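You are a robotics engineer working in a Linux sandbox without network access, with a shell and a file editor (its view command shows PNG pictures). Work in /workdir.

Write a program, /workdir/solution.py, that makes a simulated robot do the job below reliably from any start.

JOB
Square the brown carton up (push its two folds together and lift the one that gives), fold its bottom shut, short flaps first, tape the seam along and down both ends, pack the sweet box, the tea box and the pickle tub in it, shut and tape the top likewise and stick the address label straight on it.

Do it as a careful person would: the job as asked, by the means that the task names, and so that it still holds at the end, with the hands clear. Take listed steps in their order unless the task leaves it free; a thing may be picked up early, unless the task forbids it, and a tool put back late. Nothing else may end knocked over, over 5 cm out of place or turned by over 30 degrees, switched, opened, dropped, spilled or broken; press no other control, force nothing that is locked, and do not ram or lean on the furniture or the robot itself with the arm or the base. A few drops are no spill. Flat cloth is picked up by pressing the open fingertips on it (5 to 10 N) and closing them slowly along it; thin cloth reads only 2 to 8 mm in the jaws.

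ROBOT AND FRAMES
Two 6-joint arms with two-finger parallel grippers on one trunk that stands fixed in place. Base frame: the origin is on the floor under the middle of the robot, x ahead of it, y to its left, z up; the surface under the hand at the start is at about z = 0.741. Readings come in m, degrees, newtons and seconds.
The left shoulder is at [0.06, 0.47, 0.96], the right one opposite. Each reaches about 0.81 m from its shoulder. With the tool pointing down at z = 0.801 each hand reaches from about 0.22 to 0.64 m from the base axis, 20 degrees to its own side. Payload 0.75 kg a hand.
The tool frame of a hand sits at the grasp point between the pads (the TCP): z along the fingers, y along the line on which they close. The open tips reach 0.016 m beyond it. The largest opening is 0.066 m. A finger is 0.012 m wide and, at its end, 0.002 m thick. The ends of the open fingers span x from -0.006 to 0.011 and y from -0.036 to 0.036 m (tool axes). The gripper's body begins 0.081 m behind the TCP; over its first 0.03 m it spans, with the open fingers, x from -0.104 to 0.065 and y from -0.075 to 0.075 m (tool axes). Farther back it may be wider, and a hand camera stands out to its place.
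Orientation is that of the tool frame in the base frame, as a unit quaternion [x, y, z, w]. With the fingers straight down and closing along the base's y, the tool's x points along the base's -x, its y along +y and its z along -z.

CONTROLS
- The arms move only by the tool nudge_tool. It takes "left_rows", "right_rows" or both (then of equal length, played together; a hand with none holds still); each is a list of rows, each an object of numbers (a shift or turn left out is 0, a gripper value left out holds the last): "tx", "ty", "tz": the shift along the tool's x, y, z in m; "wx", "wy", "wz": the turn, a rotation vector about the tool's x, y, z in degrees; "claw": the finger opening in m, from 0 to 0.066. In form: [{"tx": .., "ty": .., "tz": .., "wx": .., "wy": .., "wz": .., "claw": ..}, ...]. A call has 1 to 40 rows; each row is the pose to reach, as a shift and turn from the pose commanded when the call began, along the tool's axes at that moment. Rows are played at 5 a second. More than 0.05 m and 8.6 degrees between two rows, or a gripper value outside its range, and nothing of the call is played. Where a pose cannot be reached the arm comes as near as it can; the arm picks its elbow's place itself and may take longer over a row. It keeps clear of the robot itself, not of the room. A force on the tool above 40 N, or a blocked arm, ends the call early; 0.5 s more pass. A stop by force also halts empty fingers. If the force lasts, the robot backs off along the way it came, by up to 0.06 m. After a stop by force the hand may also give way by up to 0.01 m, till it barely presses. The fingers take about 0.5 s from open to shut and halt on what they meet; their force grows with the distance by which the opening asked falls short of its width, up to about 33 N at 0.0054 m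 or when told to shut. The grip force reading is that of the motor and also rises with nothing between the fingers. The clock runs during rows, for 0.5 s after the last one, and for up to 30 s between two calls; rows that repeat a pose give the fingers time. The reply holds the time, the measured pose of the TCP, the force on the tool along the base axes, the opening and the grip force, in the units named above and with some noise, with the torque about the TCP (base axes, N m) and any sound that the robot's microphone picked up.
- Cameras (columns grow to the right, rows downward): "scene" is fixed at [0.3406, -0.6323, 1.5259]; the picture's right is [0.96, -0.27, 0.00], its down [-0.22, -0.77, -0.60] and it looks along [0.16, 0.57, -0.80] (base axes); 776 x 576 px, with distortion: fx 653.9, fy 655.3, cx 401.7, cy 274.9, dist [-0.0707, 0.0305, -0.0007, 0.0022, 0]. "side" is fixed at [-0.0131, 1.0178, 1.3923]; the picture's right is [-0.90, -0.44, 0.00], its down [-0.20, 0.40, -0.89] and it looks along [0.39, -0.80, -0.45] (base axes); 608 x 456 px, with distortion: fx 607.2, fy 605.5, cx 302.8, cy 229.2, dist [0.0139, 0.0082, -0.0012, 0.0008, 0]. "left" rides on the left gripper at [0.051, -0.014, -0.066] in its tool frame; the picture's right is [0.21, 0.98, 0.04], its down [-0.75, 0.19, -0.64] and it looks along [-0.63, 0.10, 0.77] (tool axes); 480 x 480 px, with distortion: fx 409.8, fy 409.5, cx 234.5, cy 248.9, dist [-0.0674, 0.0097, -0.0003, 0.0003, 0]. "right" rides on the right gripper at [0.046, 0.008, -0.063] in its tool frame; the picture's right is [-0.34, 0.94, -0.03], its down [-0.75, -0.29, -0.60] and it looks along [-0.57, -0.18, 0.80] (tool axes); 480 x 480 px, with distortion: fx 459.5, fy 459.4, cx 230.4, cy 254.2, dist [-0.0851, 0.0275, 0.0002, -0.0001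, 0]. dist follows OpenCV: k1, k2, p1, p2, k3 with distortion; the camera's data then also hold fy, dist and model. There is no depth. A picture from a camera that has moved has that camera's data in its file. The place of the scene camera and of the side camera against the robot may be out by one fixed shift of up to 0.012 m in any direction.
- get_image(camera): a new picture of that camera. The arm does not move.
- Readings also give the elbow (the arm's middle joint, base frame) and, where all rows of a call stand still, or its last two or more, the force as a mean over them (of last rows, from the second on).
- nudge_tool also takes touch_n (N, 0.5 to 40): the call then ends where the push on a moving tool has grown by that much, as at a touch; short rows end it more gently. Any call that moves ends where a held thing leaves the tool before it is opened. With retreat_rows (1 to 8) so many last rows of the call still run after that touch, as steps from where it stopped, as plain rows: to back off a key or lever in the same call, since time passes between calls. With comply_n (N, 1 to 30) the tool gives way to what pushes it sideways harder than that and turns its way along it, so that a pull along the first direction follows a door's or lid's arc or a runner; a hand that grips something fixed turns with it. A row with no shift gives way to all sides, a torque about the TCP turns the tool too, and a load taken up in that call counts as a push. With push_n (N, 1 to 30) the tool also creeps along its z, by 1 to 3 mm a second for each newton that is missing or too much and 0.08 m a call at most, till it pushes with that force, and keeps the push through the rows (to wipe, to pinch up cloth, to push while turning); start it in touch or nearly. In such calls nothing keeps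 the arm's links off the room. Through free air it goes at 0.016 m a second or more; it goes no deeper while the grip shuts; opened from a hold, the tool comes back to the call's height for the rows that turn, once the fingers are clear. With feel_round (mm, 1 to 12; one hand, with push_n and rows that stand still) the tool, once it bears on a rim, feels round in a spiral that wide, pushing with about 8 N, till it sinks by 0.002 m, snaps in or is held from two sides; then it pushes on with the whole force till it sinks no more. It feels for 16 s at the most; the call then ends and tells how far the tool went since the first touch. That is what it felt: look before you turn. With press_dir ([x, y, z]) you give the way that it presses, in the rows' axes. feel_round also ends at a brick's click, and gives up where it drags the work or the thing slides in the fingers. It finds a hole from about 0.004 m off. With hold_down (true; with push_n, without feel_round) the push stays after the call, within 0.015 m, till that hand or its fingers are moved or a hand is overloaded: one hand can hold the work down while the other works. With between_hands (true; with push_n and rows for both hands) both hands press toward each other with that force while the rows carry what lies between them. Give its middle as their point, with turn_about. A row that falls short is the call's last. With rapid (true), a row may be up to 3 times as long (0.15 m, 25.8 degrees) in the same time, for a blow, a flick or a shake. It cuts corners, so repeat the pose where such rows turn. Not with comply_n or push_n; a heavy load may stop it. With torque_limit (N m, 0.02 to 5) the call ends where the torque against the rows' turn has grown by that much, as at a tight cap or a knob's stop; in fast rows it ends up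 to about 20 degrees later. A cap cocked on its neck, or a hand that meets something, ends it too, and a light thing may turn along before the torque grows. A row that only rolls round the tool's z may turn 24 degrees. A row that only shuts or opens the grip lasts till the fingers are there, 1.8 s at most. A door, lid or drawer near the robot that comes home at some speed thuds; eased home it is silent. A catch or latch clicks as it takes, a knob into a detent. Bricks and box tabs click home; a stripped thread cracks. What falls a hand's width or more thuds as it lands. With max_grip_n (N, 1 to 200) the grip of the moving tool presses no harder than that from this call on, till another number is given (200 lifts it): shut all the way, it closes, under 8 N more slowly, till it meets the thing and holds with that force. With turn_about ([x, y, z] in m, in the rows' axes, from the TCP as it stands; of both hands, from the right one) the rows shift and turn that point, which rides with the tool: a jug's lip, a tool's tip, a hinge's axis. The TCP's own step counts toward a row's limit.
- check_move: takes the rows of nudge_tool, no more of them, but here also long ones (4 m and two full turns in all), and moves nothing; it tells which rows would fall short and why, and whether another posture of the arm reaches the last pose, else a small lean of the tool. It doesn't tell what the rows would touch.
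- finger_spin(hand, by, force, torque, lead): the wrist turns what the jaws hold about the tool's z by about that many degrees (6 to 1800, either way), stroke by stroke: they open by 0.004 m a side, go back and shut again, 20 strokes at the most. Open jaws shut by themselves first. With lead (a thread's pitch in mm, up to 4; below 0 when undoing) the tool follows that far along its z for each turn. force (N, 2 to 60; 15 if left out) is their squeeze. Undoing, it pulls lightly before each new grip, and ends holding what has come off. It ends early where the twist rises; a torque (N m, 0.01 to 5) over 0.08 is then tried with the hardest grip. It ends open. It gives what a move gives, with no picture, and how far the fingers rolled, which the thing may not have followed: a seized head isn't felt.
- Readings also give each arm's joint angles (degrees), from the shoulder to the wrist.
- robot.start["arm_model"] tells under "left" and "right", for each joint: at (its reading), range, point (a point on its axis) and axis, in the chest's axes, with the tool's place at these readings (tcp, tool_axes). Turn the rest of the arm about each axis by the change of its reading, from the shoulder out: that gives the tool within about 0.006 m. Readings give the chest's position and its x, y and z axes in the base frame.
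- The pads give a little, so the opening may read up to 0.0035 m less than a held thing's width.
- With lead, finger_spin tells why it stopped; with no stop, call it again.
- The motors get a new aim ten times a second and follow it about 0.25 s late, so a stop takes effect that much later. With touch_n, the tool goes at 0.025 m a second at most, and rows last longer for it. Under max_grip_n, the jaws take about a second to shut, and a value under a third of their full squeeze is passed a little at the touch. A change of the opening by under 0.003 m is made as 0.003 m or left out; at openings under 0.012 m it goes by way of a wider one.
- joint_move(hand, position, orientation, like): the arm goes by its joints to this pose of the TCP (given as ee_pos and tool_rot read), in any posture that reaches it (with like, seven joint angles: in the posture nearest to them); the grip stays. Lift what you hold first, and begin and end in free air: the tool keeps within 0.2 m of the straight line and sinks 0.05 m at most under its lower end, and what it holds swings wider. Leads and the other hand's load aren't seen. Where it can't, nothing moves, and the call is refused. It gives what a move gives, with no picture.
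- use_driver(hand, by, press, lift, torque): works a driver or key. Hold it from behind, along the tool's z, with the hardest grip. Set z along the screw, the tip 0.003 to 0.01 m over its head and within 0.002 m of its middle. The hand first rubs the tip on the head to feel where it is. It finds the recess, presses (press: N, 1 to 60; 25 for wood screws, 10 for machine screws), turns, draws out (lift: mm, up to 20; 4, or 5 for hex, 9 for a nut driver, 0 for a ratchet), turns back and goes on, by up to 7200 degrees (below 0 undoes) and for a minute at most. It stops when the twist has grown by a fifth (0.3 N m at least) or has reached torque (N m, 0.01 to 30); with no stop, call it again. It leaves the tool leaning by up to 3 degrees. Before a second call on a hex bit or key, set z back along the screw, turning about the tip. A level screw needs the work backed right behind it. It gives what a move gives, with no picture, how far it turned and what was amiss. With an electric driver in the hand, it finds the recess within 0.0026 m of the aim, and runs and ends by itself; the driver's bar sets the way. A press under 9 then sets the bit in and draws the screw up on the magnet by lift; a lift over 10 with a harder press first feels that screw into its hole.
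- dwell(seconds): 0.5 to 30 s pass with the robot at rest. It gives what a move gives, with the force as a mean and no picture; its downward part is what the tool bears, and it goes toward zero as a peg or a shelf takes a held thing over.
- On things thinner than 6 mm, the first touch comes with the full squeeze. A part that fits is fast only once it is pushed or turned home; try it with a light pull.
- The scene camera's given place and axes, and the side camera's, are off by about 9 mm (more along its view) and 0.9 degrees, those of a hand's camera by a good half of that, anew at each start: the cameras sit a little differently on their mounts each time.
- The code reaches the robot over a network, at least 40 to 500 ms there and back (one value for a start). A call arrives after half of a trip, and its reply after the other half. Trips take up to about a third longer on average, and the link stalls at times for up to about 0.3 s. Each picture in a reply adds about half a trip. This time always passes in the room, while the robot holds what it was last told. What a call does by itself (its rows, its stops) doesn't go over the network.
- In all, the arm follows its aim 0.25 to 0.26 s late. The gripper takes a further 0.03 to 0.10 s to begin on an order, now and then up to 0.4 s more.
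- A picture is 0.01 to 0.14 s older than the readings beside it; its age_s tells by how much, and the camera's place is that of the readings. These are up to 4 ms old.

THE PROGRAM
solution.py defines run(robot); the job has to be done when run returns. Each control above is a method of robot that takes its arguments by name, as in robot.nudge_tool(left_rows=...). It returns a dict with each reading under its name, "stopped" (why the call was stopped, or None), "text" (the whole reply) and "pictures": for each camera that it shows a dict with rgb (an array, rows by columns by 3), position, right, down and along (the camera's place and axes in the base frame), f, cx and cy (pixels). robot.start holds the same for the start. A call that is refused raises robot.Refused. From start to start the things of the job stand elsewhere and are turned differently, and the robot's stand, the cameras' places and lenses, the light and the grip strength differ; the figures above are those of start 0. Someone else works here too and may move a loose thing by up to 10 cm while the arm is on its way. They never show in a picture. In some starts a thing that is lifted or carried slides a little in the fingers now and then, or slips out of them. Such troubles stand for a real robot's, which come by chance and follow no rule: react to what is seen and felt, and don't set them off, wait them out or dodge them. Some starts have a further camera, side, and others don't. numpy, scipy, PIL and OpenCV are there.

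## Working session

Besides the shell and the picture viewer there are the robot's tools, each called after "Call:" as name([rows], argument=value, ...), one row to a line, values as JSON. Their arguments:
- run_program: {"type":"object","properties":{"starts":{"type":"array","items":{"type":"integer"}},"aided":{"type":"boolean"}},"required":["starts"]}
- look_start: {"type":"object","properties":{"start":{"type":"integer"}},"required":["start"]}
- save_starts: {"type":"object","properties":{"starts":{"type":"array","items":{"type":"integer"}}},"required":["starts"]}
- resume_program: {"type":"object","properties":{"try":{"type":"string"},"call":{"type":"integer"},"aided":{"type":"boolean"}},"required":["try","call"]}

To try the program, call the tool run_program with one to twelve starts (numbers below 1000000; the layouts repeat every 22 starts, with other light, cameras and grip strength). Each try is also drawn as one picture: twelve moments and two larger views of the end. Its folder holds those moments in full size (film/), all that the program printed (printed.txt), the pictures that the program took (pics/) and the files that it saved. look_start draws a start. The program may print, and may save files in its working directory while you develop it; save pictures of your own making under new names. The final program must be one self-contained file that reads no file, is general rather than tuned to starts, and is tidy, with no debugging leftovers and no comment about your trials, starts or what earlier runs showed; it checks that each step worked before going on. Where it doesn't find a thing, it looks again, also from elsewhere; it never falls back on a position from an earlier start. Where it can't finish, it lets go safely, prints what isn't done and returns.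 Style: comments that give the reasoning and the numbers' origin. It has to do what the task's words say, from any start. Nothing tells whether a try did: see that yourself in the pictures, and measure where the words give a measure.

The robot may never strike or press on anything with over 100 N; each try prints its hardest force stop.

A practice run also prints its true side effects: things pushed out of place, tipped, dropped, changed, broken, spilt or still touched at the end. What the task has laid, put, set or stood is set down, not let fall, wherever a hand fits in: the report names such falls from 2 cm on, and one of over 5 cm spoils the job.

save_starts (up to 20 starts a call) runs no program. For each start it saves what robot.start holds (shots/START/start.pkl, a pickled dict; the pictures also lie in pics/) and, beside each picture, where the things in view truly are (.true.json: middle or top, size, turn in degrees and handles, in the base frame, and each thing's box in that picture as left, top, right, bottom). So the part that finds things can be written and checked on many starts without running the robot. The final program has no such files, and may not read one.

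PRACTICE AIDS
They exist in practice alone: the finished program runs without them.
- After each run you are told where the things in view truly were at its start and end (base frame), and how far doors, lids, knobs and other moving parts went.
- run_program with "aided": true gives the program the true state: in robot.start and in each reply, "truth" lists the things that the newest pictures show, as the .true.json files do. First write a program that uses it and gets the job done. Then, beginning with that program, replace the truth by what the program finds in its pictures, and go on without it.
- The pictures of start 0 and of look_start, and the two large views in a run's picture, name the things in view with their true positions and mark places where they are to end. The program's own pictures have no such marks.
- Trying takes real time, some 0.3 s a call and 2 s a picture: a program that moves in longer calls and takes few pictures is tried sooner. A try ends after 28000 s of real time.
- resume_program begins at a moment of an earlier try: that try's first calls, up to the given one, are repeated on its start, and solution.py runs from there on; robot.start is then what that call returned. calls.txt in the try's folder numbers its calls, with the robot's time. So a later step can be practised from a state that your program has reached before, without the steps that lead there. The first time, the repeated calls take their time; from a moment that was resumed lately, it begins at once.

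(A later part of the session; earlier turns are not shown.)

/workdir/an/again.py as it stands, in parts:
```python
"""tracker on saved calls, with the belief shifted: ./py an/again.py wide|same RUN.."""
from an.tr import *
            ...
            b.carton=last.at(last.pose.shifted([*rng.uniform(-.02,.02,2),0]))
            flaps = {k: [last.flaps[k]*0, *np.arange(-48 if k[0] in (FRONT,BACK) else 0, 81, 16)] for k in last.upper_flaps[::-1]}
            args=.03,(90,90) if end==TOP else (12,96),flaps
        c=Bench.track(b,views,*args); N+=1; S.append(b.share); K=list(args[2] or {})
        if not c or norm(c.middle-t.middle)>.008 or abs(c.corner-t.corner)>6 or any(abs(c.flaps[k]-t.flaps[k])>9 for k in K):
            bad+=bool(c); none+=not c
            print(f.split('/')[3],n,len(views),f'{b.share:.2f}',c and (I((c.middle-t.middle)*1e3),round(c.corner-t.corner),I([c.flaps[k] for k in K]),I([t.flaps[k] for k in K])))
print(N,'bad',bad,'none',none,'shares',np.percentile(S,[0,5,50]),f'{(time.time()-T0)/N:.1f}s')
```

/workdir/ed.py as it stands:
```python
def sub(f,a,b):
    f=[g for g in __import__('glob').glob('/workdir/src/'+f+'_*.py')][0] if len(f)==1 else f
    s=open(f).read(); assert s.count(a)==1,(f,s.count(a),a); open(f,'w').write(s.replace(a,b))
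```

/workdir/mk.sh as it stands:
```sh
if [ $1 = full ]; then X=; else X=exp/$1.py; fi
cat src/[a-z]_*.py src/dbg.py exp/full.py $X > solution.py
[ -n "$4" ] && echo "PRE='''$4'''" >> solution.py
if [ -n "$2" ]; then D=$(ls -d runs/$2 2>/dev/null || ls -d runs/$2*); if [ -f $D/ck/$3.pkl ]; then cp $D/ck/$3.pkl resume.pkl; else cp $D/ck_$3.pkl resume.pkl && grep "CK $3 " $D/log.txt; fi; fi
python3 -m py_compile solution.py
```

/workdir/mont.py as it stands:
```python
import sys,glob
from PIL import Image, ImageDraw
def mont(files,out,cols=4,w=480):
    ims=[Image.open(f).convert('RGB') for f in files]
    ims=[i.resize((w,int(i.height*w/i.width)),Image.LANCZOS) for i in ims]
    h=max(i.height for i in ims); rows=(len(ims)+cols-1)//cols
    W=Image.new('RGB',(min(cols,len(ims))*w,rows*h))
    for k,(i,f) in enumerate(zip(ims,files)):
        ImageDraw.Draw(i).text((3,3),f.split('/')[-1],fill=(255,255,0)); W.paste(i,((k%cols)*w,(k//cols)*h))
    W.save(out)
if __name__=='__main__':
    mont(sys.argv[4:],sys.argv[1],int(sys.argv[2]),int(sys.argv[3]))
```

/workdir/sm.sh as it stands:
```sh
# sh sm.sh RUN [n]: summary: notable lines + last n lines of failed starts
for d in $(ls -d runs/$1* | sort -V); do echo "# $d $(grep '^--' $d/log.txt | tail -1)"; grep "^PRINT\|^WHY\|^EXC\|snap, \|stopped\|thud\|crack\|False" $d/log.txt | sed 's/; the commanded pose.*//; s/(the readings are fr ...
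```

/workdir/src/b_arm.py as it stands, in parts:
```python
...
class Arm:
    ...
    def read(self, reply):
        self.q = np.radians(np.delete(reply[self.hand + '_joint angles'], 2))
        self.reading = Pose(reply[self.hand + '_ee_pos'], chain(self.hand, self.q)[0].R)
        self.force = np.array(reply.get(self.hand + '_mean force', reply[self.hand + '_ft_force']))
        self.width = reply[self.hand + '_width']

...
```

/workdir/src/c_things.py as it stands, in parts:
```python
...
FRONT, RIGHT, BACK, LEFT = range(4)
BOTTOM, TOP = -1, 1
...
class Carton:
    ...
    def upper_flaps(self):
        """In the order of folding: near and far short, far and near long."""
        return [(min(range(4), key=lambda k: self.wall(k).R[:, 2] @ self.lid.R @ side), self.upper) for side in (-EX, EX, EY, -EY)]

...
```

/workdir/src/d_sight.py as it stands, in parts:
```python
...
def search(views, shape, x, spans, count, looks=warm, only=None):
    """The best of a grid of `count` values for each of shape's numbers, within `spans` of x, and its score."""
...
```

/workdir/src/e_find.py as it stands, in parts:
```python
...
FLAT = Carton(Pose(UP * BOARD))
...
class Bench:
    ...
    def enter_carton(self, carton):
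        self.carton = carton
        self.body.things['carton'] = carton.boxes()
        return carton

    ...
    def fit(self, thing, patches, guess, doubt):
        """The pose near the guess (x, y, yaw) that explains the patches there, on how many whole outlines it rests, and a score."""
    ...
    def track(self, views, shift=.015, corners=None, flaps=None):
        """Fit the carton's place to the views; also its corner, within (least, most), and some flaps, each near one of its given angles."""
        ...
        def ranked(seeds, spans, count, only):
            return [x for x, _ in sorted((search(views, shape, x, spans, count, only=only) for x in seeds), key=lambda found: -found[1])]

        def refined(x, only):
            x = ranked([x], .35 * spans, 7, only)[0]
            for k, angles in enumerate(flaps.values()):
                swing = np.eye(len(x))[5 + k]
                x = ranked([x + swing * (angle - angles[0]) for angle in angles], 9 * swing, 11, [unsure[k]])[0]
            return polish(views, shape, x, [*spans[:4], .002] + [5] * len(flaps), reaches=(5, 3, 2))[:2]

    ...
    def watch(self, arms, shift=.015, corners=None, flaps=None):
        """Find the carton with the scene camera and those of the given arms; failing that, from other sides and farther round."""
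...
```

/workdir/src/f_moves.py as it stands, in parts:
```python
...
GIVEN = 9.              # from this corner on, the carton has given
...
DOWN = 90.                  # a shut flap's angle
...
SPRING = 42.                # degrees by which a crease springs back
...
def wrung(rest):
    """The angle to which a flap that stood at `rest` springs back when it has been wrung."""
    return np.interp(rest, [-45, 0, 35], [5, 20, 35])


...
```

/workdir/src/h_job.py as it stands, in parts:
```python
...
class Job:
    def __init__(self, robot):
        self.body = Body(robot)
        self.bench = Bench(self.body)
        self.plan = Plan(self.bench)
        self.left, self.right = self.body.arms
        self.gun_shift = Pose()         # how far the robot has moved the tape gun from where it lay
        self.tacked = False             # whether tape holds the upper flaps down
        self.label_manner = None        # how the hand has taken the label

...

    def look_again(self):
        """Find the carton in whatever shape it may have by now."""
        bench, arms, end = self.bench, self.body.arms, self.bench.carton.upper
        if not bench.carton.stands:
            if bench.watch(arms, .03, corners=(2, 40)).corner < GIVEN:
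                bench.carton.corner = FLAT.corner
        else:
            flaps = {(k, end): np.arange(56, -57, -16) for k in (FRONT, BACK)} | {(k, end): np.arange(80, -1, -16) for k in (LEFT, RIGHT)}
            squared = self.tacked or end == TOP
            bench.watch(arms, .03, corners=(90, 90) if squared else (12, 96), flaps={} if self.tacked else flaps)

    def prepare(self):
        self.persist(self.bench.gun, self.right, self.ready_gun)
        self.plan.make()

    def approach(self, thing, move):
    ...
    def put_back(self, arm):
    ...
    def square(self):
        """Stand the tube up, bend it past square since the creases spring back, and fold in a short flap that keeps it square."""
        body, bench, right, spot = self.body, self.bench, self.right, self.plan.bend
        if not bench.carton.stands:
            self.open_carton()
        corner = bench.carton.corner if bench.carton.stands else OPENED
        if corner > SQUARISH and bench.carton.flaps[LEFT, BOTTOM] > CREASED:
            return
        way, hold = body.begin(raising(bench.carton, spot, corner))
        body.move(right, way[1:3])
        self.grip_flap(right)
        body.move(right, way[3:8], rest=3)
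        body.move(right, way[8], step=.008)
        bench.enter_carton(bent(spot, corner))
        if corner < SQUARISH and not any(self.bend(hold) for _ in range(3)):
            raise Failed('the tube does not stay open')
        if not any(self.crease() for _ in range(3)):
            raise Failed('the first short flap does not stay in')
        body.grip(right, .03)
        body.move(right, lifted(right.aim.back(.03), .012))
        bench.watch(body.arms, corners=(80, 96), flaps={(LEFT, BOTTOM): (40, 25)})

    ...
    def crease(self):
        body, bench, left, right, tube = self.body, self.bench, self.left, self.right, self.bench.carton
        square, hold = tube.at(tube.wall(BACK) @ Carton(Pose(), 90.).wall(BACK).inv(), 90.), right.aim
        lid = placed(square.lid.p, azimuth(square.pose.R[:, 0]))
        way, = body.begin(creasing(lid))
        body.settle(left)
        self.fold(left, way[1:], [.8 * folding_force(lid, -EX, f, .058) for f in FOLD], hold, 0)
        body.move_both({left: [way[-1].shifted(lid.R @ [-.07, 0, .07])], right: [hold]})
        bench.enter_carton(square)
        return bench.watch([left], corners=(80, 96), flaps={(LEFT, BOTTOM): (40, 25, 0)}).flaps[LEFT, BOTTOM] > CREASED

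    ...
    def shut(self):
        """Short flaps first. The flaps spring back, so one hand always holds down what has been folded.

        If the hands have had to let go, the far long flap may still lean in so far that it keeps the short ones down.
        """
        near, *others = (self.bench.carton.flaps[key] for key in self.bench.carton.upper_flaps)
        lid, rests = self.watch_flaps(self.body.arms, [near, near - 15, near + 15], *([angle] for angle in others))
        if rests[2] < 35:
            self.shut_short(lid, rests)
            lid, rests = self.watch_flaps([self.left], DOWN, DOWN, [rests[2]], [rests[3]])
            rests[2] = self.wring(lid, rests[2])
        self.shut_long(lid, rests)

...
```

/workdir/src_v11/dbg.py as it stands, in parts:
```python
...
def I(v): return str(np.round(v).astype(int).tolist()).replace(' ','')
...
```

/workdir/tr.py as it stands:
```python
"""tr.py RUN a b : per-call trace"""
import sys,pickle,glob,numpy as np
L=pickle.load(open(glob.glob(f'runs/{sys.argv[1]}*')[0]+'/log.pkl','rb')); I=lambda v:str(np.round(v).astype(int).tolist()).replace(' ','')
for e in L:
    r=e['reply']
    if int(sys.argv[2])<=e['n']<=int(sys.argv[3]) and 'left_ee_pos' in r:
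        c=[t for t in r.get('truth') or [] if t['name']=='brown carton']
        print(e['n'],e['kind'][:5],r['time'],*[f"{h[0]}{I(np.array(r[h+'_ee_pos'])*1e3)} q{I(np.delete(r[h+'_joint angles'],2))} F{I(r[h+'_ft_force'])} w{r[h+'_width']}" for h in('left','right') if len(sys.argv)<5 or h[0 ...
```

```bash
cd /workdir && ./py - <<'EOF'
from ed import sub
sub('e','''                x = ranked([x + swing * (angle - angles[0]) for angle in angles], 9 * swing, 11, [unsure[k]])[0]
''','''                found = [search(views, shape, x + swing * (angle - angles[0]), 9 * swing, 11, only=[unsure[k]]) for angle in angles]
                # A flap that is seen edge on gives no evidence, so the first angle holds unless another is clearly better.
                x = max(found, key=lambda fit: fit[1] + BONUS * (fit is found[0]))[0]
''')
sub('an/again.py',"abs(c.flaps[k]-t.flaps[k])>9","abs(c.flaps[k]-tf(k))>10 and tf(k)")
sub('an/again.py',"I([t.flaps[k] for k in K])","I([tf(k) for k in K])")
sub('an/again.py',"        if not c or norm","        tf=lambda k:t.flaps[t.upper_flaps[c.upper_flaps.index(k)]]\n        if not c or norm")
sub('an/again.py',"[last.flaps[k]*0,","[last.flaps[k]*float(os.environ.get('K',1)),")
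sub('an/again.py',"rng=","import dev; dev.BONUS=float(os.environ.get('B',0))\nrng=")
EOF
(K=0 B=8 ./py an/again.py wide '070*' | tail -12 > /tmp/a.txt & B=8 ./py an/again.py wide '070*' | tail -14; wait; cat /tmp/a.txt)
```

```text
070_start34 320 3 0.60 ('[-2,-1,2]', 2, '[2,-1,-4,34]', '[1,-1,-1,1]')
070_start35 349 3 0.47 ('[1,-1,0]', 2, '[-45,-45,-3,24]', '[-45,-44,-1,1]')
070_start31 403 3 0.51 ('[-1,1,0]', 2, '[-45,-43,-2,84]', '[-45,-43,-1,1]')
26 bad 3 none 0 shares [0.47 0.5  0.58] 4.7s
070_start34 320 3 0.60 ('[-2,-1,2]', 2, '[2,-1,-4,34]', '[1,-1,-1,1]')
070_start34 337 3 0.48 ('[0,-1,0]', 2, '[-44,3,-3,17]', '[-44,-44,-1,1]')
070_start35 349 3 0.38 ('[0,2,-2]', 2, '[79,-44,-5,84]', '[-45,-44,-1,1]')
070_start31 403 3 0.47 ('[0,1,0]', 2, '[-45,-44,-1,84]', '[-45,-43,-1,1]')
26 bad 4 none 0 shares [0.38 0.47 0.58] 4.7s
```

```bash
cd /workdir && ./py an/tr.py 070_start31 403 && cp v/a.png v/b.png && ./py an/tr.py 070_start34 320 && python3 mont.py v/c.png 1 1260 v/b.png v/a.png
```

```text
(no output)
```

View /workdir/v/c.png

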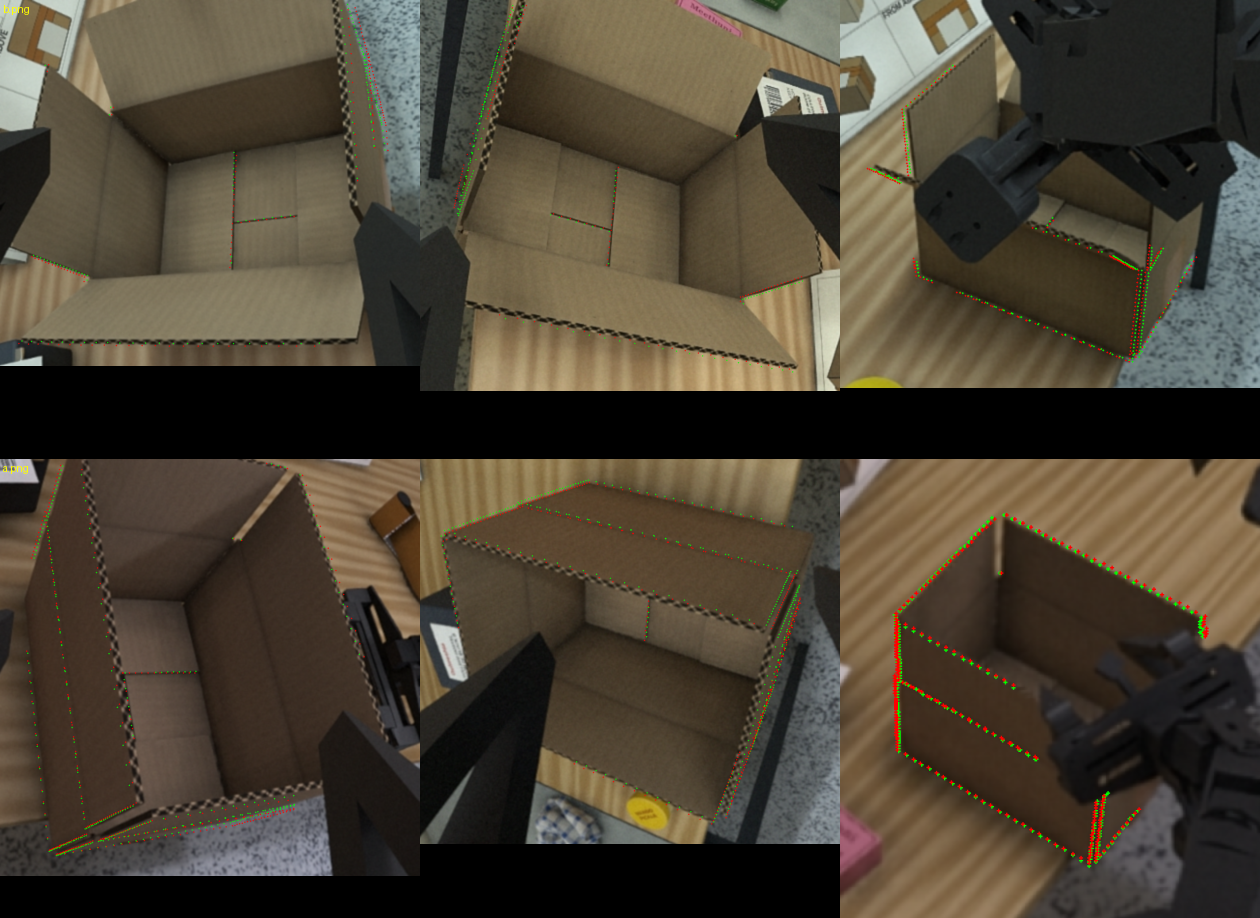

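```bash
cd /workdir && ./py - <<'EOF'
from ed import sub
sub('e',"BONUS * (fit","8 * (fit")
s=open('src/h_job.py').read(); i=s.index("    def look_again("); j=s.index("    def prepare(")
open('src/h_job.py','w').write(s[:i]+'''    def look_again(self):
        """Find the carton in whatever shape it may have by now."""
        bench, arms, carton = self.bench, self.body.arms, self.bench.carton
        if not carton.stands:
            if bench.watch(arms, .03, corners=(2, 40)).corner < GIVEN:
                bench.carton.corner = FLAT.corner
        elif self.tacked:
            bench.watch(arms, .03)
        else:
            short = np.arange(4, 85, 16) if self.folding else ()
            flaps = {key: [min(carton.flaps[key], DOWN - SPRING), *angles]
                     for key, angles in zip(carton.upper_flaps[::-1], [np.arange(-44, 53, 16)] * 2 + [short] * 2)}
            bench.watch(arms, .03, corners=(90, 90) if carton.upper == TOP else (12, 96), flaps=flaps)

'''+s[j:])
sub('h',"        self.tacked = False             # whether","        self.folding = True             # whether the upper short flaps may have been bent\n        self.tacked = False             # whether")
sub('h',"        self.tacked = False\n        bench.enter_carton(goal)","        self.folding = self.tacked = False\n        bench.enter_carton(goal)")
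sub('h',"        if rests[2] < 35:\n","        self.folding = True\n        if rests[2] < 35:\n")
sub('h',"flaps={(LEFT, BOTTOM): (40, 25)}","flaps={(LEFT, BOTTOM): (50, 34, 18)}")
sub('h',"flaps={(LEFT, BOTTOM): (40, 25, 0)}","flaps={(LEFT, BOTTOM): (50, 34, 18, 0)}")
EOF
sh mk.sh full
```

```text
(no output)
```

Call:
run_program(starts=[14,15,17,18,19,20,21,24], aided=true)

```text
start 14: the program ran to its end; ended at 1184 s after 671 calls; force stops 0; side effects: none; picture: runs/072_start14/film.png
truly, at the start (base frame, m): brown carton middle [0.468, -0.073, 0.74], turned -71.0 degrees; sweet box middle [0.409, 0.272, 0.756], turned -59.0 degrees; brown carton inside top [0.426, -0.087, 0.817], turned -71.0 degrees; tea box middle [0.335, 0.145, 0.758], turned 60.0 degrees; pickle tub middle [0.299, -0.058, 0.761], turned -98.0 degrees; address label middle [0.572, 0.173, 0.813], turned -74.0 degrees; brown carton back bottom flap middle [0.432, -0.243, 0.749], turned to 0.0 degrees (shut 90.0, open 0.0); brown carton front bottom flap middle [0.384, -0.101, 0.74], turned to 0.0 degrees (shut 90.0, open 0.0); brown carton left bottom flap middle [0.378, -0.071, 0.746], turned to 0.0 degrees (shut 90.0, open 0.0); brown carton right bottom flap middle [0.445, -0.27, 0.743], turned to -0.0 degrees (shut 90.0, open 0.0); brown carton back wall middle [0.516, -0.215, 0.749], turned to 178.0 degrees (shut 90.0, open 0.0); brown carton left wall middle [0.459, -0.044, 0.746], turned to 2.0 degrees (shut 90.0, open 0.0); brown carton right wall middle [0.525, -0.244, 0.743], turned to 2.0 degrees (shut 90.0, open 0.0); brown carton back top flap middle [0.6, -0.187, 0.749], turned to 0.0 degrees (shut 90.0, open 0.0); brown carton front top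 flap middle [0.552, -0.045, 0.74], turned to 0.0 degrees (shut 90.0, open 0.0); brown carton left top flap middle [0.539, -0.017, 0.746], turned to 0.0 degrees (shut 90.0, open 0.0)
truly, at the end (base frame, m): brown carton middle [0.365, -0.109, 0.791], turned 156.0 degrees; sweet box middle [0.455, -0.078, 0.763], turned -113.0 degrees; brown carton inside top [0.396, -0.039, 0.746], turned 156.0 degrees; tea box middle [0.317, -0.034, 0.765], turned 70.0 degrees; pickle tub middle [0.384, -0.063, 0.764], turned -143.0 degrees; address label middle [0.412, -0.011, 0.843], turned -113.0 degrees; roti cloth middle [0.438, 0.481, 0.757], its own corners [[0.44, 0.525, 0.739], [0.471, 0.463, 0.739], [0.381, 0.408, 0.741], [0.395, 0.524, 0.769]], 17% lying open
truly, parts that move: brown carton back bottom flap turns from 90 (shut) to 0 (open) degrees: 0 at the start, -24.1 to 90.8 on the way, 90 at the end; brown carton front bottom flap turns from 90 (shut) to 0 (open) degrees: 0 at the start, -1.2 to 90.4 on the way, 90 at the end; brown carton left bottom flap turns from 90 (shut) to 0 (open) degrees: 0 at the start, 0 to 116.1 on the way, 89.7 at the end; brown carton right bottom flap turns from 90 (shut) to 0 (open) degrees: -0 at the start, -0 to 102.2 on the way, 89.7 at the end; brown carton back wall turns from 90 (shut) to 0 (open) degrees: 178 at the start, 45 to 178 on the way, 91.9 at the end; brown carton left wall turns from 90 (shut) to 0 (open) degrees: 2 at the start, 2 to 135 on the way, 88.1 at the end; brown carton right wall turns from 90 (shut) to 0 (open) degrees: 2 at the start, 2 to 135 on the way, 88.1 at the end; brown carton back top flap turns from 90 (shut) to 0 (open) degrees: 0 at the start, -88.2 to 90.5 on the way, 90.3 at the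 end

start 15: the program ran to its end; ended at 1357 s after 795 calls; force stops 1, the hardest at 51 N; side effects: none; picture: runs/072_start15/film.png
truly, at the start (base frame, m): brown carton middle [0.351, -0.146, 0.735], turned -84.0 degrees; sweet box middle [0.375, 0.042, 0.752], turned -143.0 degrees; brown carton inside top [0.307, -0.15, 0.811], turned -84.0 degrees; tea box middle [0.327, 0.159, 0.754], turned -35.0 degrees; pickle tub middle [0.533, 0.236, 0.754], turned 150.0 degrees; address label middle [0.486, 0.125, 0.808], turned -105.0 degrees; brown carton left wall middle [0.348, -0.116, 0.741], turned to 2.0 degrees (shut 90.0, open 0.0); brown carton left bottom flap middle [0.264, -0.124, 0.741], turned to 0.0 degrees (shut 90.0, open 0.0); brown carton front bottom flap middle [0.263, -0.155, 0.735], turned to 0.0 degrees (shut 90.0, open 0.0); brown carton left top flap middle [0.433, -0.107, 0.741], turned to 0.0 degrees (shut 90.0, open 0.0); brown carton front top flap middle [0.44, -0.136, 0.735], turned to 0.0 degrees (shut 90.0, open 0.0); brown carton back wall middle [0.367, -0.295, 0.744], turned to 178.0 degrees (shut 90.0, open 0.0); brown carton back bottom flap middle [0.278, -0.304, 0.744], turned to 0.0 degrees (shut 90.0, open 0.0); brown carton back top flap middle [0.455, -0.286, 0.744], turned to 0.0 degrees (shut 90.0, open 0.0); brown carton right wall middle [0.37, -0.325, 0.737], turned to 2.0 degrees (shut 90.0, open 0.0); brown carton right bottom flap middle [0.285, -0.333, 0.737], turned to -0.0 degrees (shut 90.0, open 0.0)
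truly, at the end (base frame, m): brown carton middle [0.376, -0.105, 0.785], turned 156.0 degrees; sweet box middle [0.464, -0.08, 0.759], turned 67.0 degrees; brown carton inside top [0.408, -0.035, 0.741], turned 156.0 degrees; tea box middle [0.334, -0.026, 0.761], turned 69.0 degrees; address label middle [0.424, -0.005, 0.838], turned -113.0 degrees; red tape gun middle [0.465, -0.494, 0.762], turned 20.0 degrees
truly, parts that move: brown carton left wall turns from 90 (shut) to 0 (open) degrees: 2 at the start, 2 to 135 on the way, 88.3 at the end; brown carton left bottom flap turns from 90 (shut) to 0 (open) degrees: 0 at the start, -1.2 to 116.4 on the way, 89.7 at the end; brown carton front bottom flap turns from 90 (shut) to 0 (open) degrees: 0 at the start, -1 to 90.4 on the way, 90 at the end; brown carton left top flap turns from 90 (shut) to 0 (open) degrees: 0 at the start, -1.5 to 106.2 on the way, 90 at the end; brown carton front top flap turns from 90 (shut) to 0 (open) degrees: 0 at the start, -86.5 to 90.4 on the way, 90.2 at the end; brown carton back wall turns from 90 (shut) to 0 (open) degrees: 178 at the start, 45 to 178 on the way, 91.7 at the end; brown carton back bottom flap turns from 90 (shut) to 0 (open) degrees: 0 at the start, -19.1 to 90.9 on the way, 90 at the end; brown carton back top flap turns from 90 (shut) to 0 (open) degrees: 0 at the start, -89.3 to 90.4 on the way, 90.3 at the end

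start 17: the program ran to its end; ended at 1102 s after 676 calls; force stops 0; side effects: none; picture: runs/072_start17/film.png
truly, at the start (base frame, m): brown carton middle [0.452, -0.067, 0.74], turned -89.0 degrees; sweet box middle [0.442, 0.296, 0.755], turned -154.0 degrees; brown carton inside top [0.407, -0.068, 0.816], turned -89.0 degrees; tea box middle [0.465, 0.159, 0.757], turned -175.0 degrees; pickle tub middle [0.319, 0.185, 0.761], turned -138.0 degrees; address label middle [0.585, 0.188, 0.813], turned -82.0 degrees; label feeder middle [0.611, 0.192, 0.775], turned -82.0 degrees; brown carton left bottom flap middle [0.367, -0.038, 0.746], turned to 0.0 degrees (shut 90.0, open 0.0); brown carton front bottom flap middle [0.363, -0.069, 0.74], turned to 0.0 degrees (shut 90.0, open 0.0); roti cloth middle [0.448, 0.586, 0.756], its own corners [[0.449, 0.629, 0.738], [0.481, 0.567, 0.738], [0.391, 0.512, 0.74], [0.404, 0.628, 0.769]], 17% lying open; brown carton left wall middle [0.452, -0.037, 0.746], turned to 2.0 degrees (shut 90.0, open 0.0); brown carton back bottom flap middle [0.365, -0.218, 0.749], turned to 0.0 degrees (shut 90.0, open 0.0); brown carton right bottom flap middle [0.369, -0.249, 0.742], turned to -0.0 degrees (shut 90.0, open 0.0); brown carton back wall middle [0.454, -0.217, 0.749], turned to 178.0 degrees (shut 90.0, open 0.0); brown carton left top flap middle [0.537, -0.036, 0.746], turned to 0.0 degrees (shut 90.0, open 0.0); brown carton right wall middle [0.454, -0.248, 0.742], turned to 2.0 degrees (shut 90.0, open 0.0)
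truly, at the end (base frame, m): brown carton middle [0.374, -0.116, 0.79], turned 156.0 degrees; sweet box middle [0.463, -0.08, 0.762], turned -113.0 degrees; brown carton inside top [0.406, -0.046, 0.746], turned 156.0 degrees; tea box middle [0.335, -0.034, 0.764], turned 63.0 degrees; pickle tub middle [0.389, -0.081, 0.764], turned -119.0 degrees; address label middle [0.42, -0.016, 0.843], turned -112.0 degrees
truly, parts that move: brown carton left bottom flap turns from 90 (shut) to 0 (open) degrees: 0 at the start, -0.3 to 116.2 on the way, 89.7 at the end; brown carton front bottom flap turns from 90 (shut) to 0 (open) degrees: 0 at the start, -0.7 to 90.4 on the way, 90 at the end; brown carton left wall turns from 90 (shut) to 0 (open) degrees: 2 at the start, 2 to 135 on the way, 88.3 at the end; brown carton back bottom flap turns from 90 (shut) to 0 (open) degrees: 0 at the start, -24.3 to 90.9 on the way, 90 at the end; brown carton right bottom flap turns from 90 (shut) to 0 (open) degrees: -0 at the start, -0 to 102.5 on the way, 89.7 at the end; brown carton back wall turns from 90 (shut) to 0 (open) degrees: 178 at the start, 45 to 178 on the way, 91.7 at the end; brown carton left top flap turns from 90 (shut) to 0 (open) degrees: 0 at the start, -1.4 to 107.6 on the way, 90 at the end; brown carton right wall turns from 90 (shut) to 0 (open) degrees: 2 at the start, 2 to 135 on the way, 88.3 at the end

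start 18: the program ran to its end; ended at 1103 s after 621 calls; force stops 0; side effects: none; picture: runs/072_start18/film.png
truly, at the start (base frame, m): brown carton middle [0.46, -0.062, 0.735], turned -84.0 degrees; sweet box middle [0.465, 0.12, 0.751], turned 128.0 degrees; brown carton inside top [0.416, -0.067, 0.812], turned -84.0 degrees; tea box middle [0.392, 0.31, 0.753], turned -70.0 degrees; pickle tub middle [0.324, 0.171, 0.755], turned -152.0 degrees; address label middle [0.587, 0.162, 0.809], turned -79.0 degrees; brown carton front bottom flap middle [0.372, -0.071, 0.735], turned to 0.0 degrees (shut 90.0, open 0.0); brown carton left bottom flap middle [0.372, -0.041, 0.742], turned to 0.0 degrees (shut 90.0, open 0.0); brown carton back bottom flap middle [0.387, -0.22, 0.744], turned to 0.0 degrees (shut 90.0, open 0.0); brown carton left wall middle [0.457, -0.032, 0.742], turned to 2.0 degrees (shut 90.0, open 0.0); brown carton right bottom flap middle [0.394, -0.25, 0.738], turned to -0.0 degrees (shut 90.0, open 0.0); brown carton back wall middle [0.475, -0.211, 0.744], turned to 178.0 degrees (shut 90.0, open 0.0); brown carton left top flap middle [0.542, -0.024, 0.742], turned to 0.0 degrees (shut 90.0, open 0.0); brown carton front top flap middle [0.548, -0.053, 0.735], turned to 0.0 degrees (shut 90.0, open 0.0); brown carton back top flap middle [0.563, -0.202, 0.744], turned to 0.0 degrees (shut 90.0, open 0.0); red tape gun middle [0.444, -0.412, 0.762], turned 59.0 degrees
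truly, at the end (base frame, m): sweet box middle [0.437, -0.085, 0.759], turned 64.0 degrees; brown carton inside top [0.383, -0.044, 0.741], turned 152.0 degrees; tea box middle [0.309, -0.037, 0.761], turned -119.0 degrees; pickle tub middle [0.368, -0.071, 0.758], turned 173.0 degrees; address label middle [0.399, -0.019, 0.838], turned -117.0 degrees; red tape gun middle [0.457, -0.41, 0.762], turned 56.0 degrees
truly, parts that move: brown carton front bottom flap turns from 90 (shut) to 0 (open) degrees: 0 at the start, -1.1 to 90.4 on the way, 90 at the end; brown carton left bottom flap turns from 90 (shut) to 0 (open) degrees: 0 at the start, -0.9 to 116.3 on the way, 89.7 at the end; brown carton back bottom flap turns from 90 (shut) to 0 (open) degrees: 0 at the start, -21.6 to 90.7 on the way, 90 at the end; brown carton left wall turns from 90 (shut) to 0 (open) degrees: 2 at the start, 2 to 135 on the way, 87.5 at the end; brown carton right bottom flap turns from 90 (shut) to 0 (open) degrees: -0 at the start, -0.1 to 102.7 on the way, 89.7 at the end; brown carton back wall turns from 90 (shut) to 0 (open) degrees: 178 at the start, 45 to 178 on the way, 92.5 at the end; brown carton left top flap turns from 90 (shut) to 0 (open) degrees: 0 at the start, -1.4 to 106.5 on the way, 90 at the end; brown carton front top flap turns from 90 (shut) to 0 (open) degrees: 0 at the start, -89.6 to 90.4 on the way, 90.2 at the end

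start 19: the program ran to its end; ended at 1077 s after 628 calls; force stops 0; side effects: none; picture: runs/072_start19/film.png
truly, at the start (base frame, m): brown carton middle [0.456, -0.063, 0.734], turned -60.0 degrees; sweet box middle [0.429, 0.203, 0.752], turned 83.0 degrees; brown carton inside top [0.417, -0.085, 0.811], turned -60.0 degrees; tea box middle [0.333, 0.299, 0.754], turned 93.0 degrees; pickle tub middle [0.31, 0.132, 0.755], turned -151.0 degrees; address label middle [0.572, 0.173, 0.808], turned -80.0 degrees; brown carton left bottom flap middle [0.367, -0.079, 0.741], turned to 0.0 degrees (shut 90.0, open 0.0); brown carton front bottom flap middle [0.379, -0.107, 0.734], turned to 0.0 degrees (shut 90.0, open 0.0); brown carton left wall middle [0.44, -0.037, 0.741], turned to 2.0 degrees (shut 90.0, open 0.0); brown carton back bottom flap middle [0.453, -0.237, 0.743], turned to 0.0 degrees (shut 90.0, open 0.0); brown carton right bottom flap middle [0.472, -0.261, 0.737], turned to -0.0 degrees (shut 90.0, open 0.0); brown carton back wall middle [0.53, -0.193, 0.743], turned to 178.0 degrees (shut 90.0, open 0.0); brown carton left top flap middle [0.514, 0.006, 0.741], turned to 0.0 degrees (shut 90.0, open 0.0); brown carton front top flap middle [0.532, -0.018, 0.734], turned to 0.0 degrees (shut 90.0, open 0.0); brown carton right wall middle [0.546, -0.219, 0.737], turned to 2.0 degrees (shut 90.0, open 0.0); brown carton back top flap middle [0.607, -0.148, 0.743], turned to 0.0 degrees (shut 90.0, open 0.0)
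truly, at the end (base frame, m): brown carton middle [0.391, -0.109, 0.785], turned 155.0 degrees; sweet box middle [0.478, -0.083, 0.759], turned 69.0 degrees; brown carton inside top [0.423, -0.039, 0.74], turned 155.0 degrees; tea box middle [0.345, -0.033, 0.761], turned 71.0 degrees; address label middle [0.436, -0.011, 0.837], turned -114.0 degrees; roti cloth middle [0.426, 0.519, 0.751], its own corners [[0.424, 0.563, 0.733], [0.46, 0.503, 0.733], [0.376, 0.441, 0.735], [0.379, 0.558, 0.763]], 17% lying open
truly, parts that move: brown carton left bottom flap turns from 90 (shut) to 0 (open) degrees: 0 at the start, 0 to 116.7 on the way, 89.7 at the end; brown carton front bottom flap turns from 90 (shut) to 0 (open) degrees: 0 at the start, -1.9 to 90.4 on the way, 90 at the end; brown carton left wall turns from 90 (shut) to 0 (open) degrees: 2 at the start, 2 to 135 on the way, 87.4 at the end; brown carton back bottom flap turns from 90 (shut) to 0 (open) degrees: 0 at the start, -23.8 to 90.7 on the way, 90 at the end; brown carton right bottom flap turns from 90 (shut) to 0 (open) degrees: -0 at the start, -0.4 to 103.2 on the way, 89.7 at the end; brown carton back wall turns from 90 (shut) to 0 (open) degrees: 178 at the start, 45 to 178 on the way, 92.6 at the end; brown carton left top flap turns from 90 (shut) to 0 (open) degrees: 0 at the start, -1.4 to 106.6 on the way, 90 at the end; brown carton front top flap turns from 90 (shut) to 0 (open) degrees: 0 at the start, -88.4 to 90.4 on the way, 90.2 at the end

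start 20: the program ran to its end; ended at 954 s after 473 calls; force stops 1, the hardest at 41 N; side effects: none; picture: runs/072_start20/film.png
truly, at the start (base frame, m): brown carton middle [0.361, -0.283, 0.733], turned -121.0 degrees; sweet box middle [0.32, -0.027, 0.748], turned 55.0 degrees; brown carton inside top [0.323, -0.26, 0.809], turned -121.0 degrees; tea box middle [0.398, -0.07, 0.75], turned -12.0 degrees; pickle tub middle [0.434, 0.127, 0.751], turned -97.0 degrees; address label middle [0.55, -0.024, 0.806], turned -84.0 degrees; brown carton back top flap middle [0.359, -0.457, 0.742], turned to 0.0 degrees (shut 90.0, open 0.0); brown carton right top flap middle [0.34, -0.481, 0.735], turned to -0.0 degrees (shut 90.0, open 0.0); brown carton back wall middle [0.283, -0.411, 0.742], turned to 178.0 degrees (shut 90.0, open 0.0); brown carton right wall middle [0.268, -0.437, 0.735], turned to 2.0 degrees (shut 90.0, open 0.0); brown carton front top flap middle [0.437, -0.329, 0.733], turned to 0.0 degrees (shut 90.0, open 0.0); brown carton left top flap middle [0.449, -0.301, 0.739], turned to 0.0 degrees (shut 90.0, open 0.0); red tape gun middle [0.37, -0.64, 0.76], turned 4.0 degrees; brown carton left wall middle [0.376, -0.257, 0.739], turned to 2.0 degrees (shut 90.0, open 0.0); brown carton back bottom flap middle [0.207, -0.365, 0.742], turned to 0.0 degrees (shut 90.0, open 0.0); brown carton right bottom flap middle [0.195, -0.393, 0.735], turned to -0.0 degrees (shut 90.0, open 0.0)
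truly, at the end (base frame, m): brown carton middle [0.363, -0.098, 0.814], turned 178.0 degrees; sweet box middle [0.455, 0.54, 0.748], turned 45.0 degrees; brown carton inside top [0.381, -0.022, 0.771], turned 178.0 degrees; tea box middle [0.677, 0.329, 0.75], turned -11.0 degrees; pickle tub middle [0.593, 0.519, 0.751], turned -45.0 degrees; address label middle [0.55, -0.024, 0.806], turned -84.0 degrees; brown carton front top flap middle [0.335, -0.095, 0.898], turned to 1.3 degrees (shut 90.0, open 0.0)
truly, parts that move: brown carton back top flap turns from 90 (shut) to 0 (open) degrees: 0 at the start, -1.5 to 12.5 on the way, 0.8 at the end; brown carton right top flap turns from 90 (shut) to 0 (open) degrees: -0 at the start, -0.1 to 1.5 on the way, 1.3 at the end; brown carton back wall turns from 90 (shut) to 0 (open) degrees: 178 at the start, 45 to 178 on the way, 87.6 at the end; brown carton right wall turns from 90 (shut) to 0 (open) degrees: 2 at the start, 2 to 135 on the way, 92.4 at the end; brown carton front top flap turns from 90 (shut) to 0 (open) degrees: 0 at the start, -5.6 to 2.2 on the way, 1.3 at the end; brown carton left top flap turns from 90 (shut) to 0 (open) degrees: 0 at the start, -1.4 to 0 on the way, -0.8 at the end; brown carton left wall turns from 90 (shut) to 0 (open) degrees: 2 at the start, 2 to 135 on the way, 92.4 at the end; brown carton back bottom flap turns from 90 (shut) to 0 (open) degrees: 0 at the start, -30.1 to 90.9 on the way, 90.2 at the end

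start 21: the program ran to its end; ended at 1088 s after 616 calls; force stops 0; side effects: none; picture: runs/072_start21/film.png
truly, at the start (base frame, m): brown carton middle [0.412, -0.101, 0.74], turned -104.0 degrees; sweet box middle [0.361, 0.136, 0.755], turned 71.0 degrees; brown carton inside top [0.368, -0.089, 0.817], turned -104.0 degrees; tea box middle [0.436, 0.068, 0.757], turned -66.0 degrees; pickle tub middle [0.507, 0.195, 0.759], turned 113.0 degrees; address label middle [0.586, 0.118, 0.813], turned -104.0 degrees; brown carton left bottom flap middle [0.337, -0.05, 0.747], turned to 0.0 degrees (shut 90.0, open 0.0); brown carton front bottom flap middle [0.326, -0.078, 0.74], turned to 0.0 degrees (shut 90.0, open 0.0); brown carton left wall middle [0.419, -0.071, 0.747], turned to 2.0 degrees (shut 90.0, open 0.0); brown carton back bottom flap middle [0.288, -0.224, 0.749], turned to 0.0 degrees (shut 90.0, open 0.0); brown carton back wall middle [0.374, -0.246, 0.749], turned to 178.0 degrees (shut 90.0, open 0.0); brown carton right bottom flap middle [0.285, -0.254, 0.743], turned to -0.0 degrees (shut 90.0, open 0.0); brown carton left top flap middle [0.501, -0.093, 0.747], turned to 0.0 degrees (shut 90.0, open 0.0); brown carton right wall middle [0.367, -0.275, 0.743], turned to 2.0 degrees (shut 90.0, open 0.0); brown carton front top flap middle [0.498, -0.123, 0.74], turned to 0.0 degrees (shut 90.0, open 0.0); brown carton back top flap middle [0.46, -0.268, 0.749], turned to 0.0 degrees (shut 90.0, open 0.0)
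truly, at the end (base frame, m): sweet box middle [0.452, -0.075, 0.762], turned 69.0 degrees; brown carton inside top [0.396, -0.034, 0.746], turned 155.0 degrees; tea box middle [0.324, -0.029, 0.764], turned -113.0 degrees; pickle tub middle [0.381, -0.07, 0.762], turned 42.0 degrees; address label middle [0.408, -0.006, 0.843], turned -114.0 degrees; red tape gun middle [0.345, -0.466, 0.767], turned 21.0 degrees
truly, parts that move: brown carton left bottom flap turns from 90 (shut) to 0 (open) degrees: 0 at the start, -0.7 to 116.1 on the way, 89.7 at the end; brown carton front bottom flap turns from 90 (shut) to 0 (open) degrees: 0 at the start, -0.8 to 90.4 on the way, 90 at the end; brown carton left wall turns from 90 (shut) to 0 (open) degrees: 2 at the start, 2 to 135 on the way, 88.4 at the end; brown carton back bottom flap turns from 90 (shut) to 0 (open) degrees: 0 at the start, -23.1 to 90.9 on the way, 90 at the end; brown carton back wall turns from 90 (shut) to 0 (open) degrees: 178 at the start, 45 to 178 on the way, 91.6 at the end; brown carton right bottom flap turns from 90 (shut) to 0 (open) degrees: -0 at the start, -0 to 103.4 on the way, 89.7 at the end; brown carton left top flap turns from 90 (shut) to 0 (open) degrees: 0 at the start, -1.4 to 107.5 on the way, 90 at the end; brown carton right wall turns from 90 (shut) to 0 (open) degrees: 2 at the start, 2 to 135 on the way, 88.4 at the end

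start 24: the program ran to its end; ended at 1508 s after 772 calls; force stops 0; side effects: none; picture: runs/072_start24/film.png
truly, at the start (base frame, m): brown carton middle [0.401, -0.193, 0.748], turned -75.0 degrees; sweet box middle [0.331, -0.009, 0.765], turned 146.0 degrees; brown carton inside top [0.358, -0.204, 0.824], turned -75.0 degrees; tea box middle [0.418, 0.049, 0.767], turned -93.0 degrees; pickle tub middle [0.377, 0.201, 0.766], turned 176.0 degrees; address label middle [0.532, 0.028, 0.821], turned -98.0 degrees; brown carton left bottom flap middle [0.311, -0.185, 0.754], turned to 0.0 degrees (shut 90.0, open 0.0); brown carton front bottom flap middle [0.315, -0.215, 0.748], turned to 0.0 degrees (shut 90.0, open 0.0); brown carton left wall middle [0.394, -0.163, 0.754], turned to 2.0 degrees (shut 90.0, open 0.0); brown carton back bottom flap middle [0.353, -0.36, 0.757], turned to 0.0 degrees (shut 90.0, open 0.0); brown carton back wall middle [0.439, -0.338, 0.757], turned to 178.0 degrees (shut 90.0, open 0.0); brown carton left top flap middle [0.476, -0.142, 0.754], turned to 0.0 degrees (shut 90.0, open 0.0); brown carton front top flap middle [0.487, -0.17, 0.748], turned to 0.0 degrees (shut 90.0, open 0.0); brown carton right bottom flap middle [0.365, -0.388, 0.75], turned to -0.0 degrees (shut 90.0, open 0.0); brown carton right wall middle [0.447, -0.367, 0.75], turned to 2.0 degrees (shut 90.0, open 0.0); brown carton back top flap middle [0.525, -0.315, 0.757], turned to 0.0 degrees (shut 90.0, open 0.0)
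truly, at the end (base frame, m): brown carton middle [0.342, -0.152, 0.798], turned 156.0 degrees; sweet box middle [0.429, -0.125, 0.772], turned 74.0 degrees; tea box middle [0.296, -0.075, 0.774], turned -115.0 degrees; pickle tub middle [0.358, -0.118, 0.77], turned 66.0 degrees; address label middle [0.389, -0.053, 0.851], turned -113.0 degrees; roti cloth middle [0.431, 0.422, 0.765], its own corners [[0.431, 0.465, 0.747], [0.464, 0.404, 0.747], [0.376, 0.346, 0.749], [0.386, 0.463, 0.777]], 17% lying open
truly, parts that move: brown carton left bottom flap turns from 90 (shut) to 0 (open) degrees: 0 at the start, 0 to 116.2 on the way, 89.7 at the end; brown carton front bottom flap turns from 90 (shut) to 0 (open) degrees: 0 at the start, -1.6 to 90.4 on the way, 90 at the end; brown carton left wall turns from 90 (shut) to 0 (open) degrees: 2 at the start, 2 to 135 on the way, 88.1 at the end; brown carton back bottom flap turns from 90 (shut) to 0 (open) degrees: 0 at the start, -20.4 to 90.9 on the way, 90 at the end; brown carton back wall turns from 90 (shut) to 0 (open) degrees: 178 at the start, 45 to 178 on the way, 91.9 at the end; brown carton left top flap turns from 90 (shut) to 0 (open) degrees: 0 at the start, -1.6 to 105.7 on the way, 90 at the end; brown carton front top flap turns from 90 (shut) to 0 (open) degrees: 0 at the start, -87.4 to 90.4 on the way, 90.2 at the end; brown carton right bottom flap turns from 90 (shut) to 0 (open) degrees: -0 at the start, -0.2 to 102.8 on the way, 89.7 at the end
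```

```bash
cd /workdir && sh sm.sh 072 260; grep -h "^share" runs/072*/log.txt | awk '{print $3,$4,$5"/"$6}' | sort | uniq -c | sort -k2,2 -k3,3n | awk '{printf "%s:%s(%s)x%s ",$2,$3,$4,$1}' | cut -c1-1500
```

```text
# runs/072_start14 -- tidying up
packed 440 tea box False
PRINT 440 the tea box is not to be seen in the carton; trying again | put_in ["raise Missed(f'the {good.name} is not to be seen in the carton')"]
spot #447 tea box False
spot #451 tea box False
spot #455 tea box False
spot #459 tea box False
spot #463 tea box False
spot #467 tea box False
spot #471 tea box False
spot #475 tea box False
TEXT 589 ['heard: snap, rip']
TEXT 601 ['heard: rip, snap, rip']
# runs/072_start15 -- tidying up
spot #83 tape gun False
TEXT 290 ['heard: snap, rip']
taped 331 False [6,6,6,6,6,6,6,6,6,0,0,0,-1] [-1,-1,-1,-1,-1,-1,-1,-1,-1,-1,0,0,0] [_,_,8,8,8,8,8,8,7,1,1,1,1] [_,_,-1,-1,-1,-2,-2,-2,-2,-3,-3,-3,-3] |
TEXT 374 ['heard: snap, rip, rip']
TEXT 478 ['stopped in row 5 (left hand): the held thing left the tool
PRINT 478 the tea box slipped out of the hand; trying again | put_in>take ['body.move(arm, [over, above])']
share 516 yellow 0.66 180 180 False
PRINT 632 the tape does not take hold | begin_strip ["raise Failed('the tape does not take hold')"]
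TEXT 634 ['stopped (right hand): the force on the tool passed its limit at 51 N 
PRINT 634 Trouble with taping the top: the right arm was stopped on its way | tape>persist>lay_strip>put_back ['self.body.begin(Move(arm.hand, arm.width, [(0, [over, low])], touches=']
TEXT 705 ['heard: rip, snap, rip']
TEXT 717 ['heard: snap, rip']
# runs/072_start17 -- tidying up
share 68 green 0.04 22 24 False
TEXT 271 ['heard: snap, rip']
taped 309 False [7,8,8,7,7,7,7,8,7,7,0,0,0] [-1,-2,-1,-1,-1,-1,-1,-1,-1,-2,0,0,0] [_,_,_,_,_,_,_,8,8,6,1,1,0] [_,_,_,_,_,_,_,-2,-2,-1,-3,-3,-2] |
share 453 yellow 0.63 180 180 False
PRINT 565 the tape does not take hold | begin_strip ["raise Failed('the tape does not take hold')"]
TEXT 597 ['heard: snap, rip']
TEXT 609 ['heard: snap, rip']
# runs/072_start18 -- tidying up
TEXT 540 ['heard: snap, rip']
TEXT 553 ['heard: rip, snap, rip']
# runs/072_start19 -- tidying up
TEXT 548 ['heard: snap, rip']
TEXT 560 ['heard: snap, rip']
# runs/072_start20 -- turning the carton over
TEXT 367 ['stopped in row 10 (right hand): the force on the tool passed its limit at 41 N 
PRINT 367 Trouble with turning the carton over: a move was stopped: stopped in row 10 (right hand): the force on the tool passed its limit at 41 N  | turn_over ['body.move_both({arm: way[1:-1] for arm, way in squeezing.items()}, ste']
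PRINT 423 Trouble with turning the carton over: the carton is not to be seen as it should be | turn_over ['bench.watch(body.arms)']
PRINT 447 Trouble with turning the carton over: the carton is not to be seen as it should be | look_again ['bench.watch(arms, .03, corners=(90, 90) if carton.upper == TOP else (1']
PRINT 471 Trouble with turning the carton over: the carton is not to be seen as it should be | look_again ['bench.watch(arms, .03, corners=(90, 90) if carton.upper == TOP else (1']
EXC gave up
# runs/072_start21 -- tidying up
TEXT 517 ['heard: snap, rip']
TEXT 530 ['heard: rip, snap, rip']
# runs/072_start24 -- tidying up
PRINT 249 the tape does not run along the seam | begin_strip ["raise Failed('the tape does not run along the seam')"]
TEXT 250 ['heard: snap, rip']
PRINT 281 the tape does not take hold | begin_strip ["raise Failed('the tape does not take hold')"]
PRINT 312 the tape does not take hold | begin_strip ["raise Failed('the tape does not take hold')"]
TEXT 346 ['heard: snap, rip']
taped 382 False [8,8,8,8,8,7,8,7,7,0,0,0,-1] [-1,-1,-1,-2,-1,-1,-1,-1,-1,-2,-2,-2,-1] [_,_,_,_,_,_,_,8,7,1,1,1,1] [_,_,_,_,_,_,_,-1,-1,-2,-2,-2,-3] |
PRINT 382 Trouble with taping the bottom: the tape does not cover the seam and both ends | tape ["raise Failed('the tape does not cover the seam and both ends')"]
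TEXT 416 ['heard: snap, rip, rip, rip']
taped 448 False [8,8,8,8,8,8,8,7,7,1,2,0,0] [-1,-1,-2,-1,-1,-1,-1,-1,-1,-3,-4,-2,-2] [_,_,_,_,_,_,_,_,7,1,1,1,1] [_,_,_,_,_,_,_,_,-1,-2,-2,-2,-3] |
TEXT 693 ['heard: snap, rip']
TEXT 705 ['heard: rip, snap, rip']
green:0.04(22/24)x1 green:0.82(21/24)x1 green:0.83(23/24)x1 green:0.84(24/24)x1 green:0.92(23/24)x2 green:0.96(22/24)x1 green:0.96(23/24)x2 green:0.96(24/24)x2 green:1.0(23/24)x1 green:1.0(24/24)x1 green:1.0(22/24)x2 pink:0.83(23/24)x2 pink:0.86(21/24)x1 pink:0.88(24/24)x1 pink:0.92(23/24)x2 pink:0.95(20/24)x1 pink:0.95(21/24)x2 pink:0.96(22/24)x1 pink:1.0(19/24)x1 pink:1.0(21/24)x1 pink:1.0(22/24)x1 red:1.0(0/180)x24 white:0.95(36/36)x1 white:0.97(36/36)x1 white:1.0(36/36)x5 yellow:0.63(180/180)x1 yellow:0.66(180/180)x1 yellow:0.81(180/180)x1 yellow:0.83(180/180)x1 yellow:0.85(180/180)x1 yellow:0.86(180/180)x1 yellow:0.87(180/180)x2 yellow:0.88(180/180)x1 yellow:0.9(180/180)x1 yellow:0.91(180/180)x2 
```

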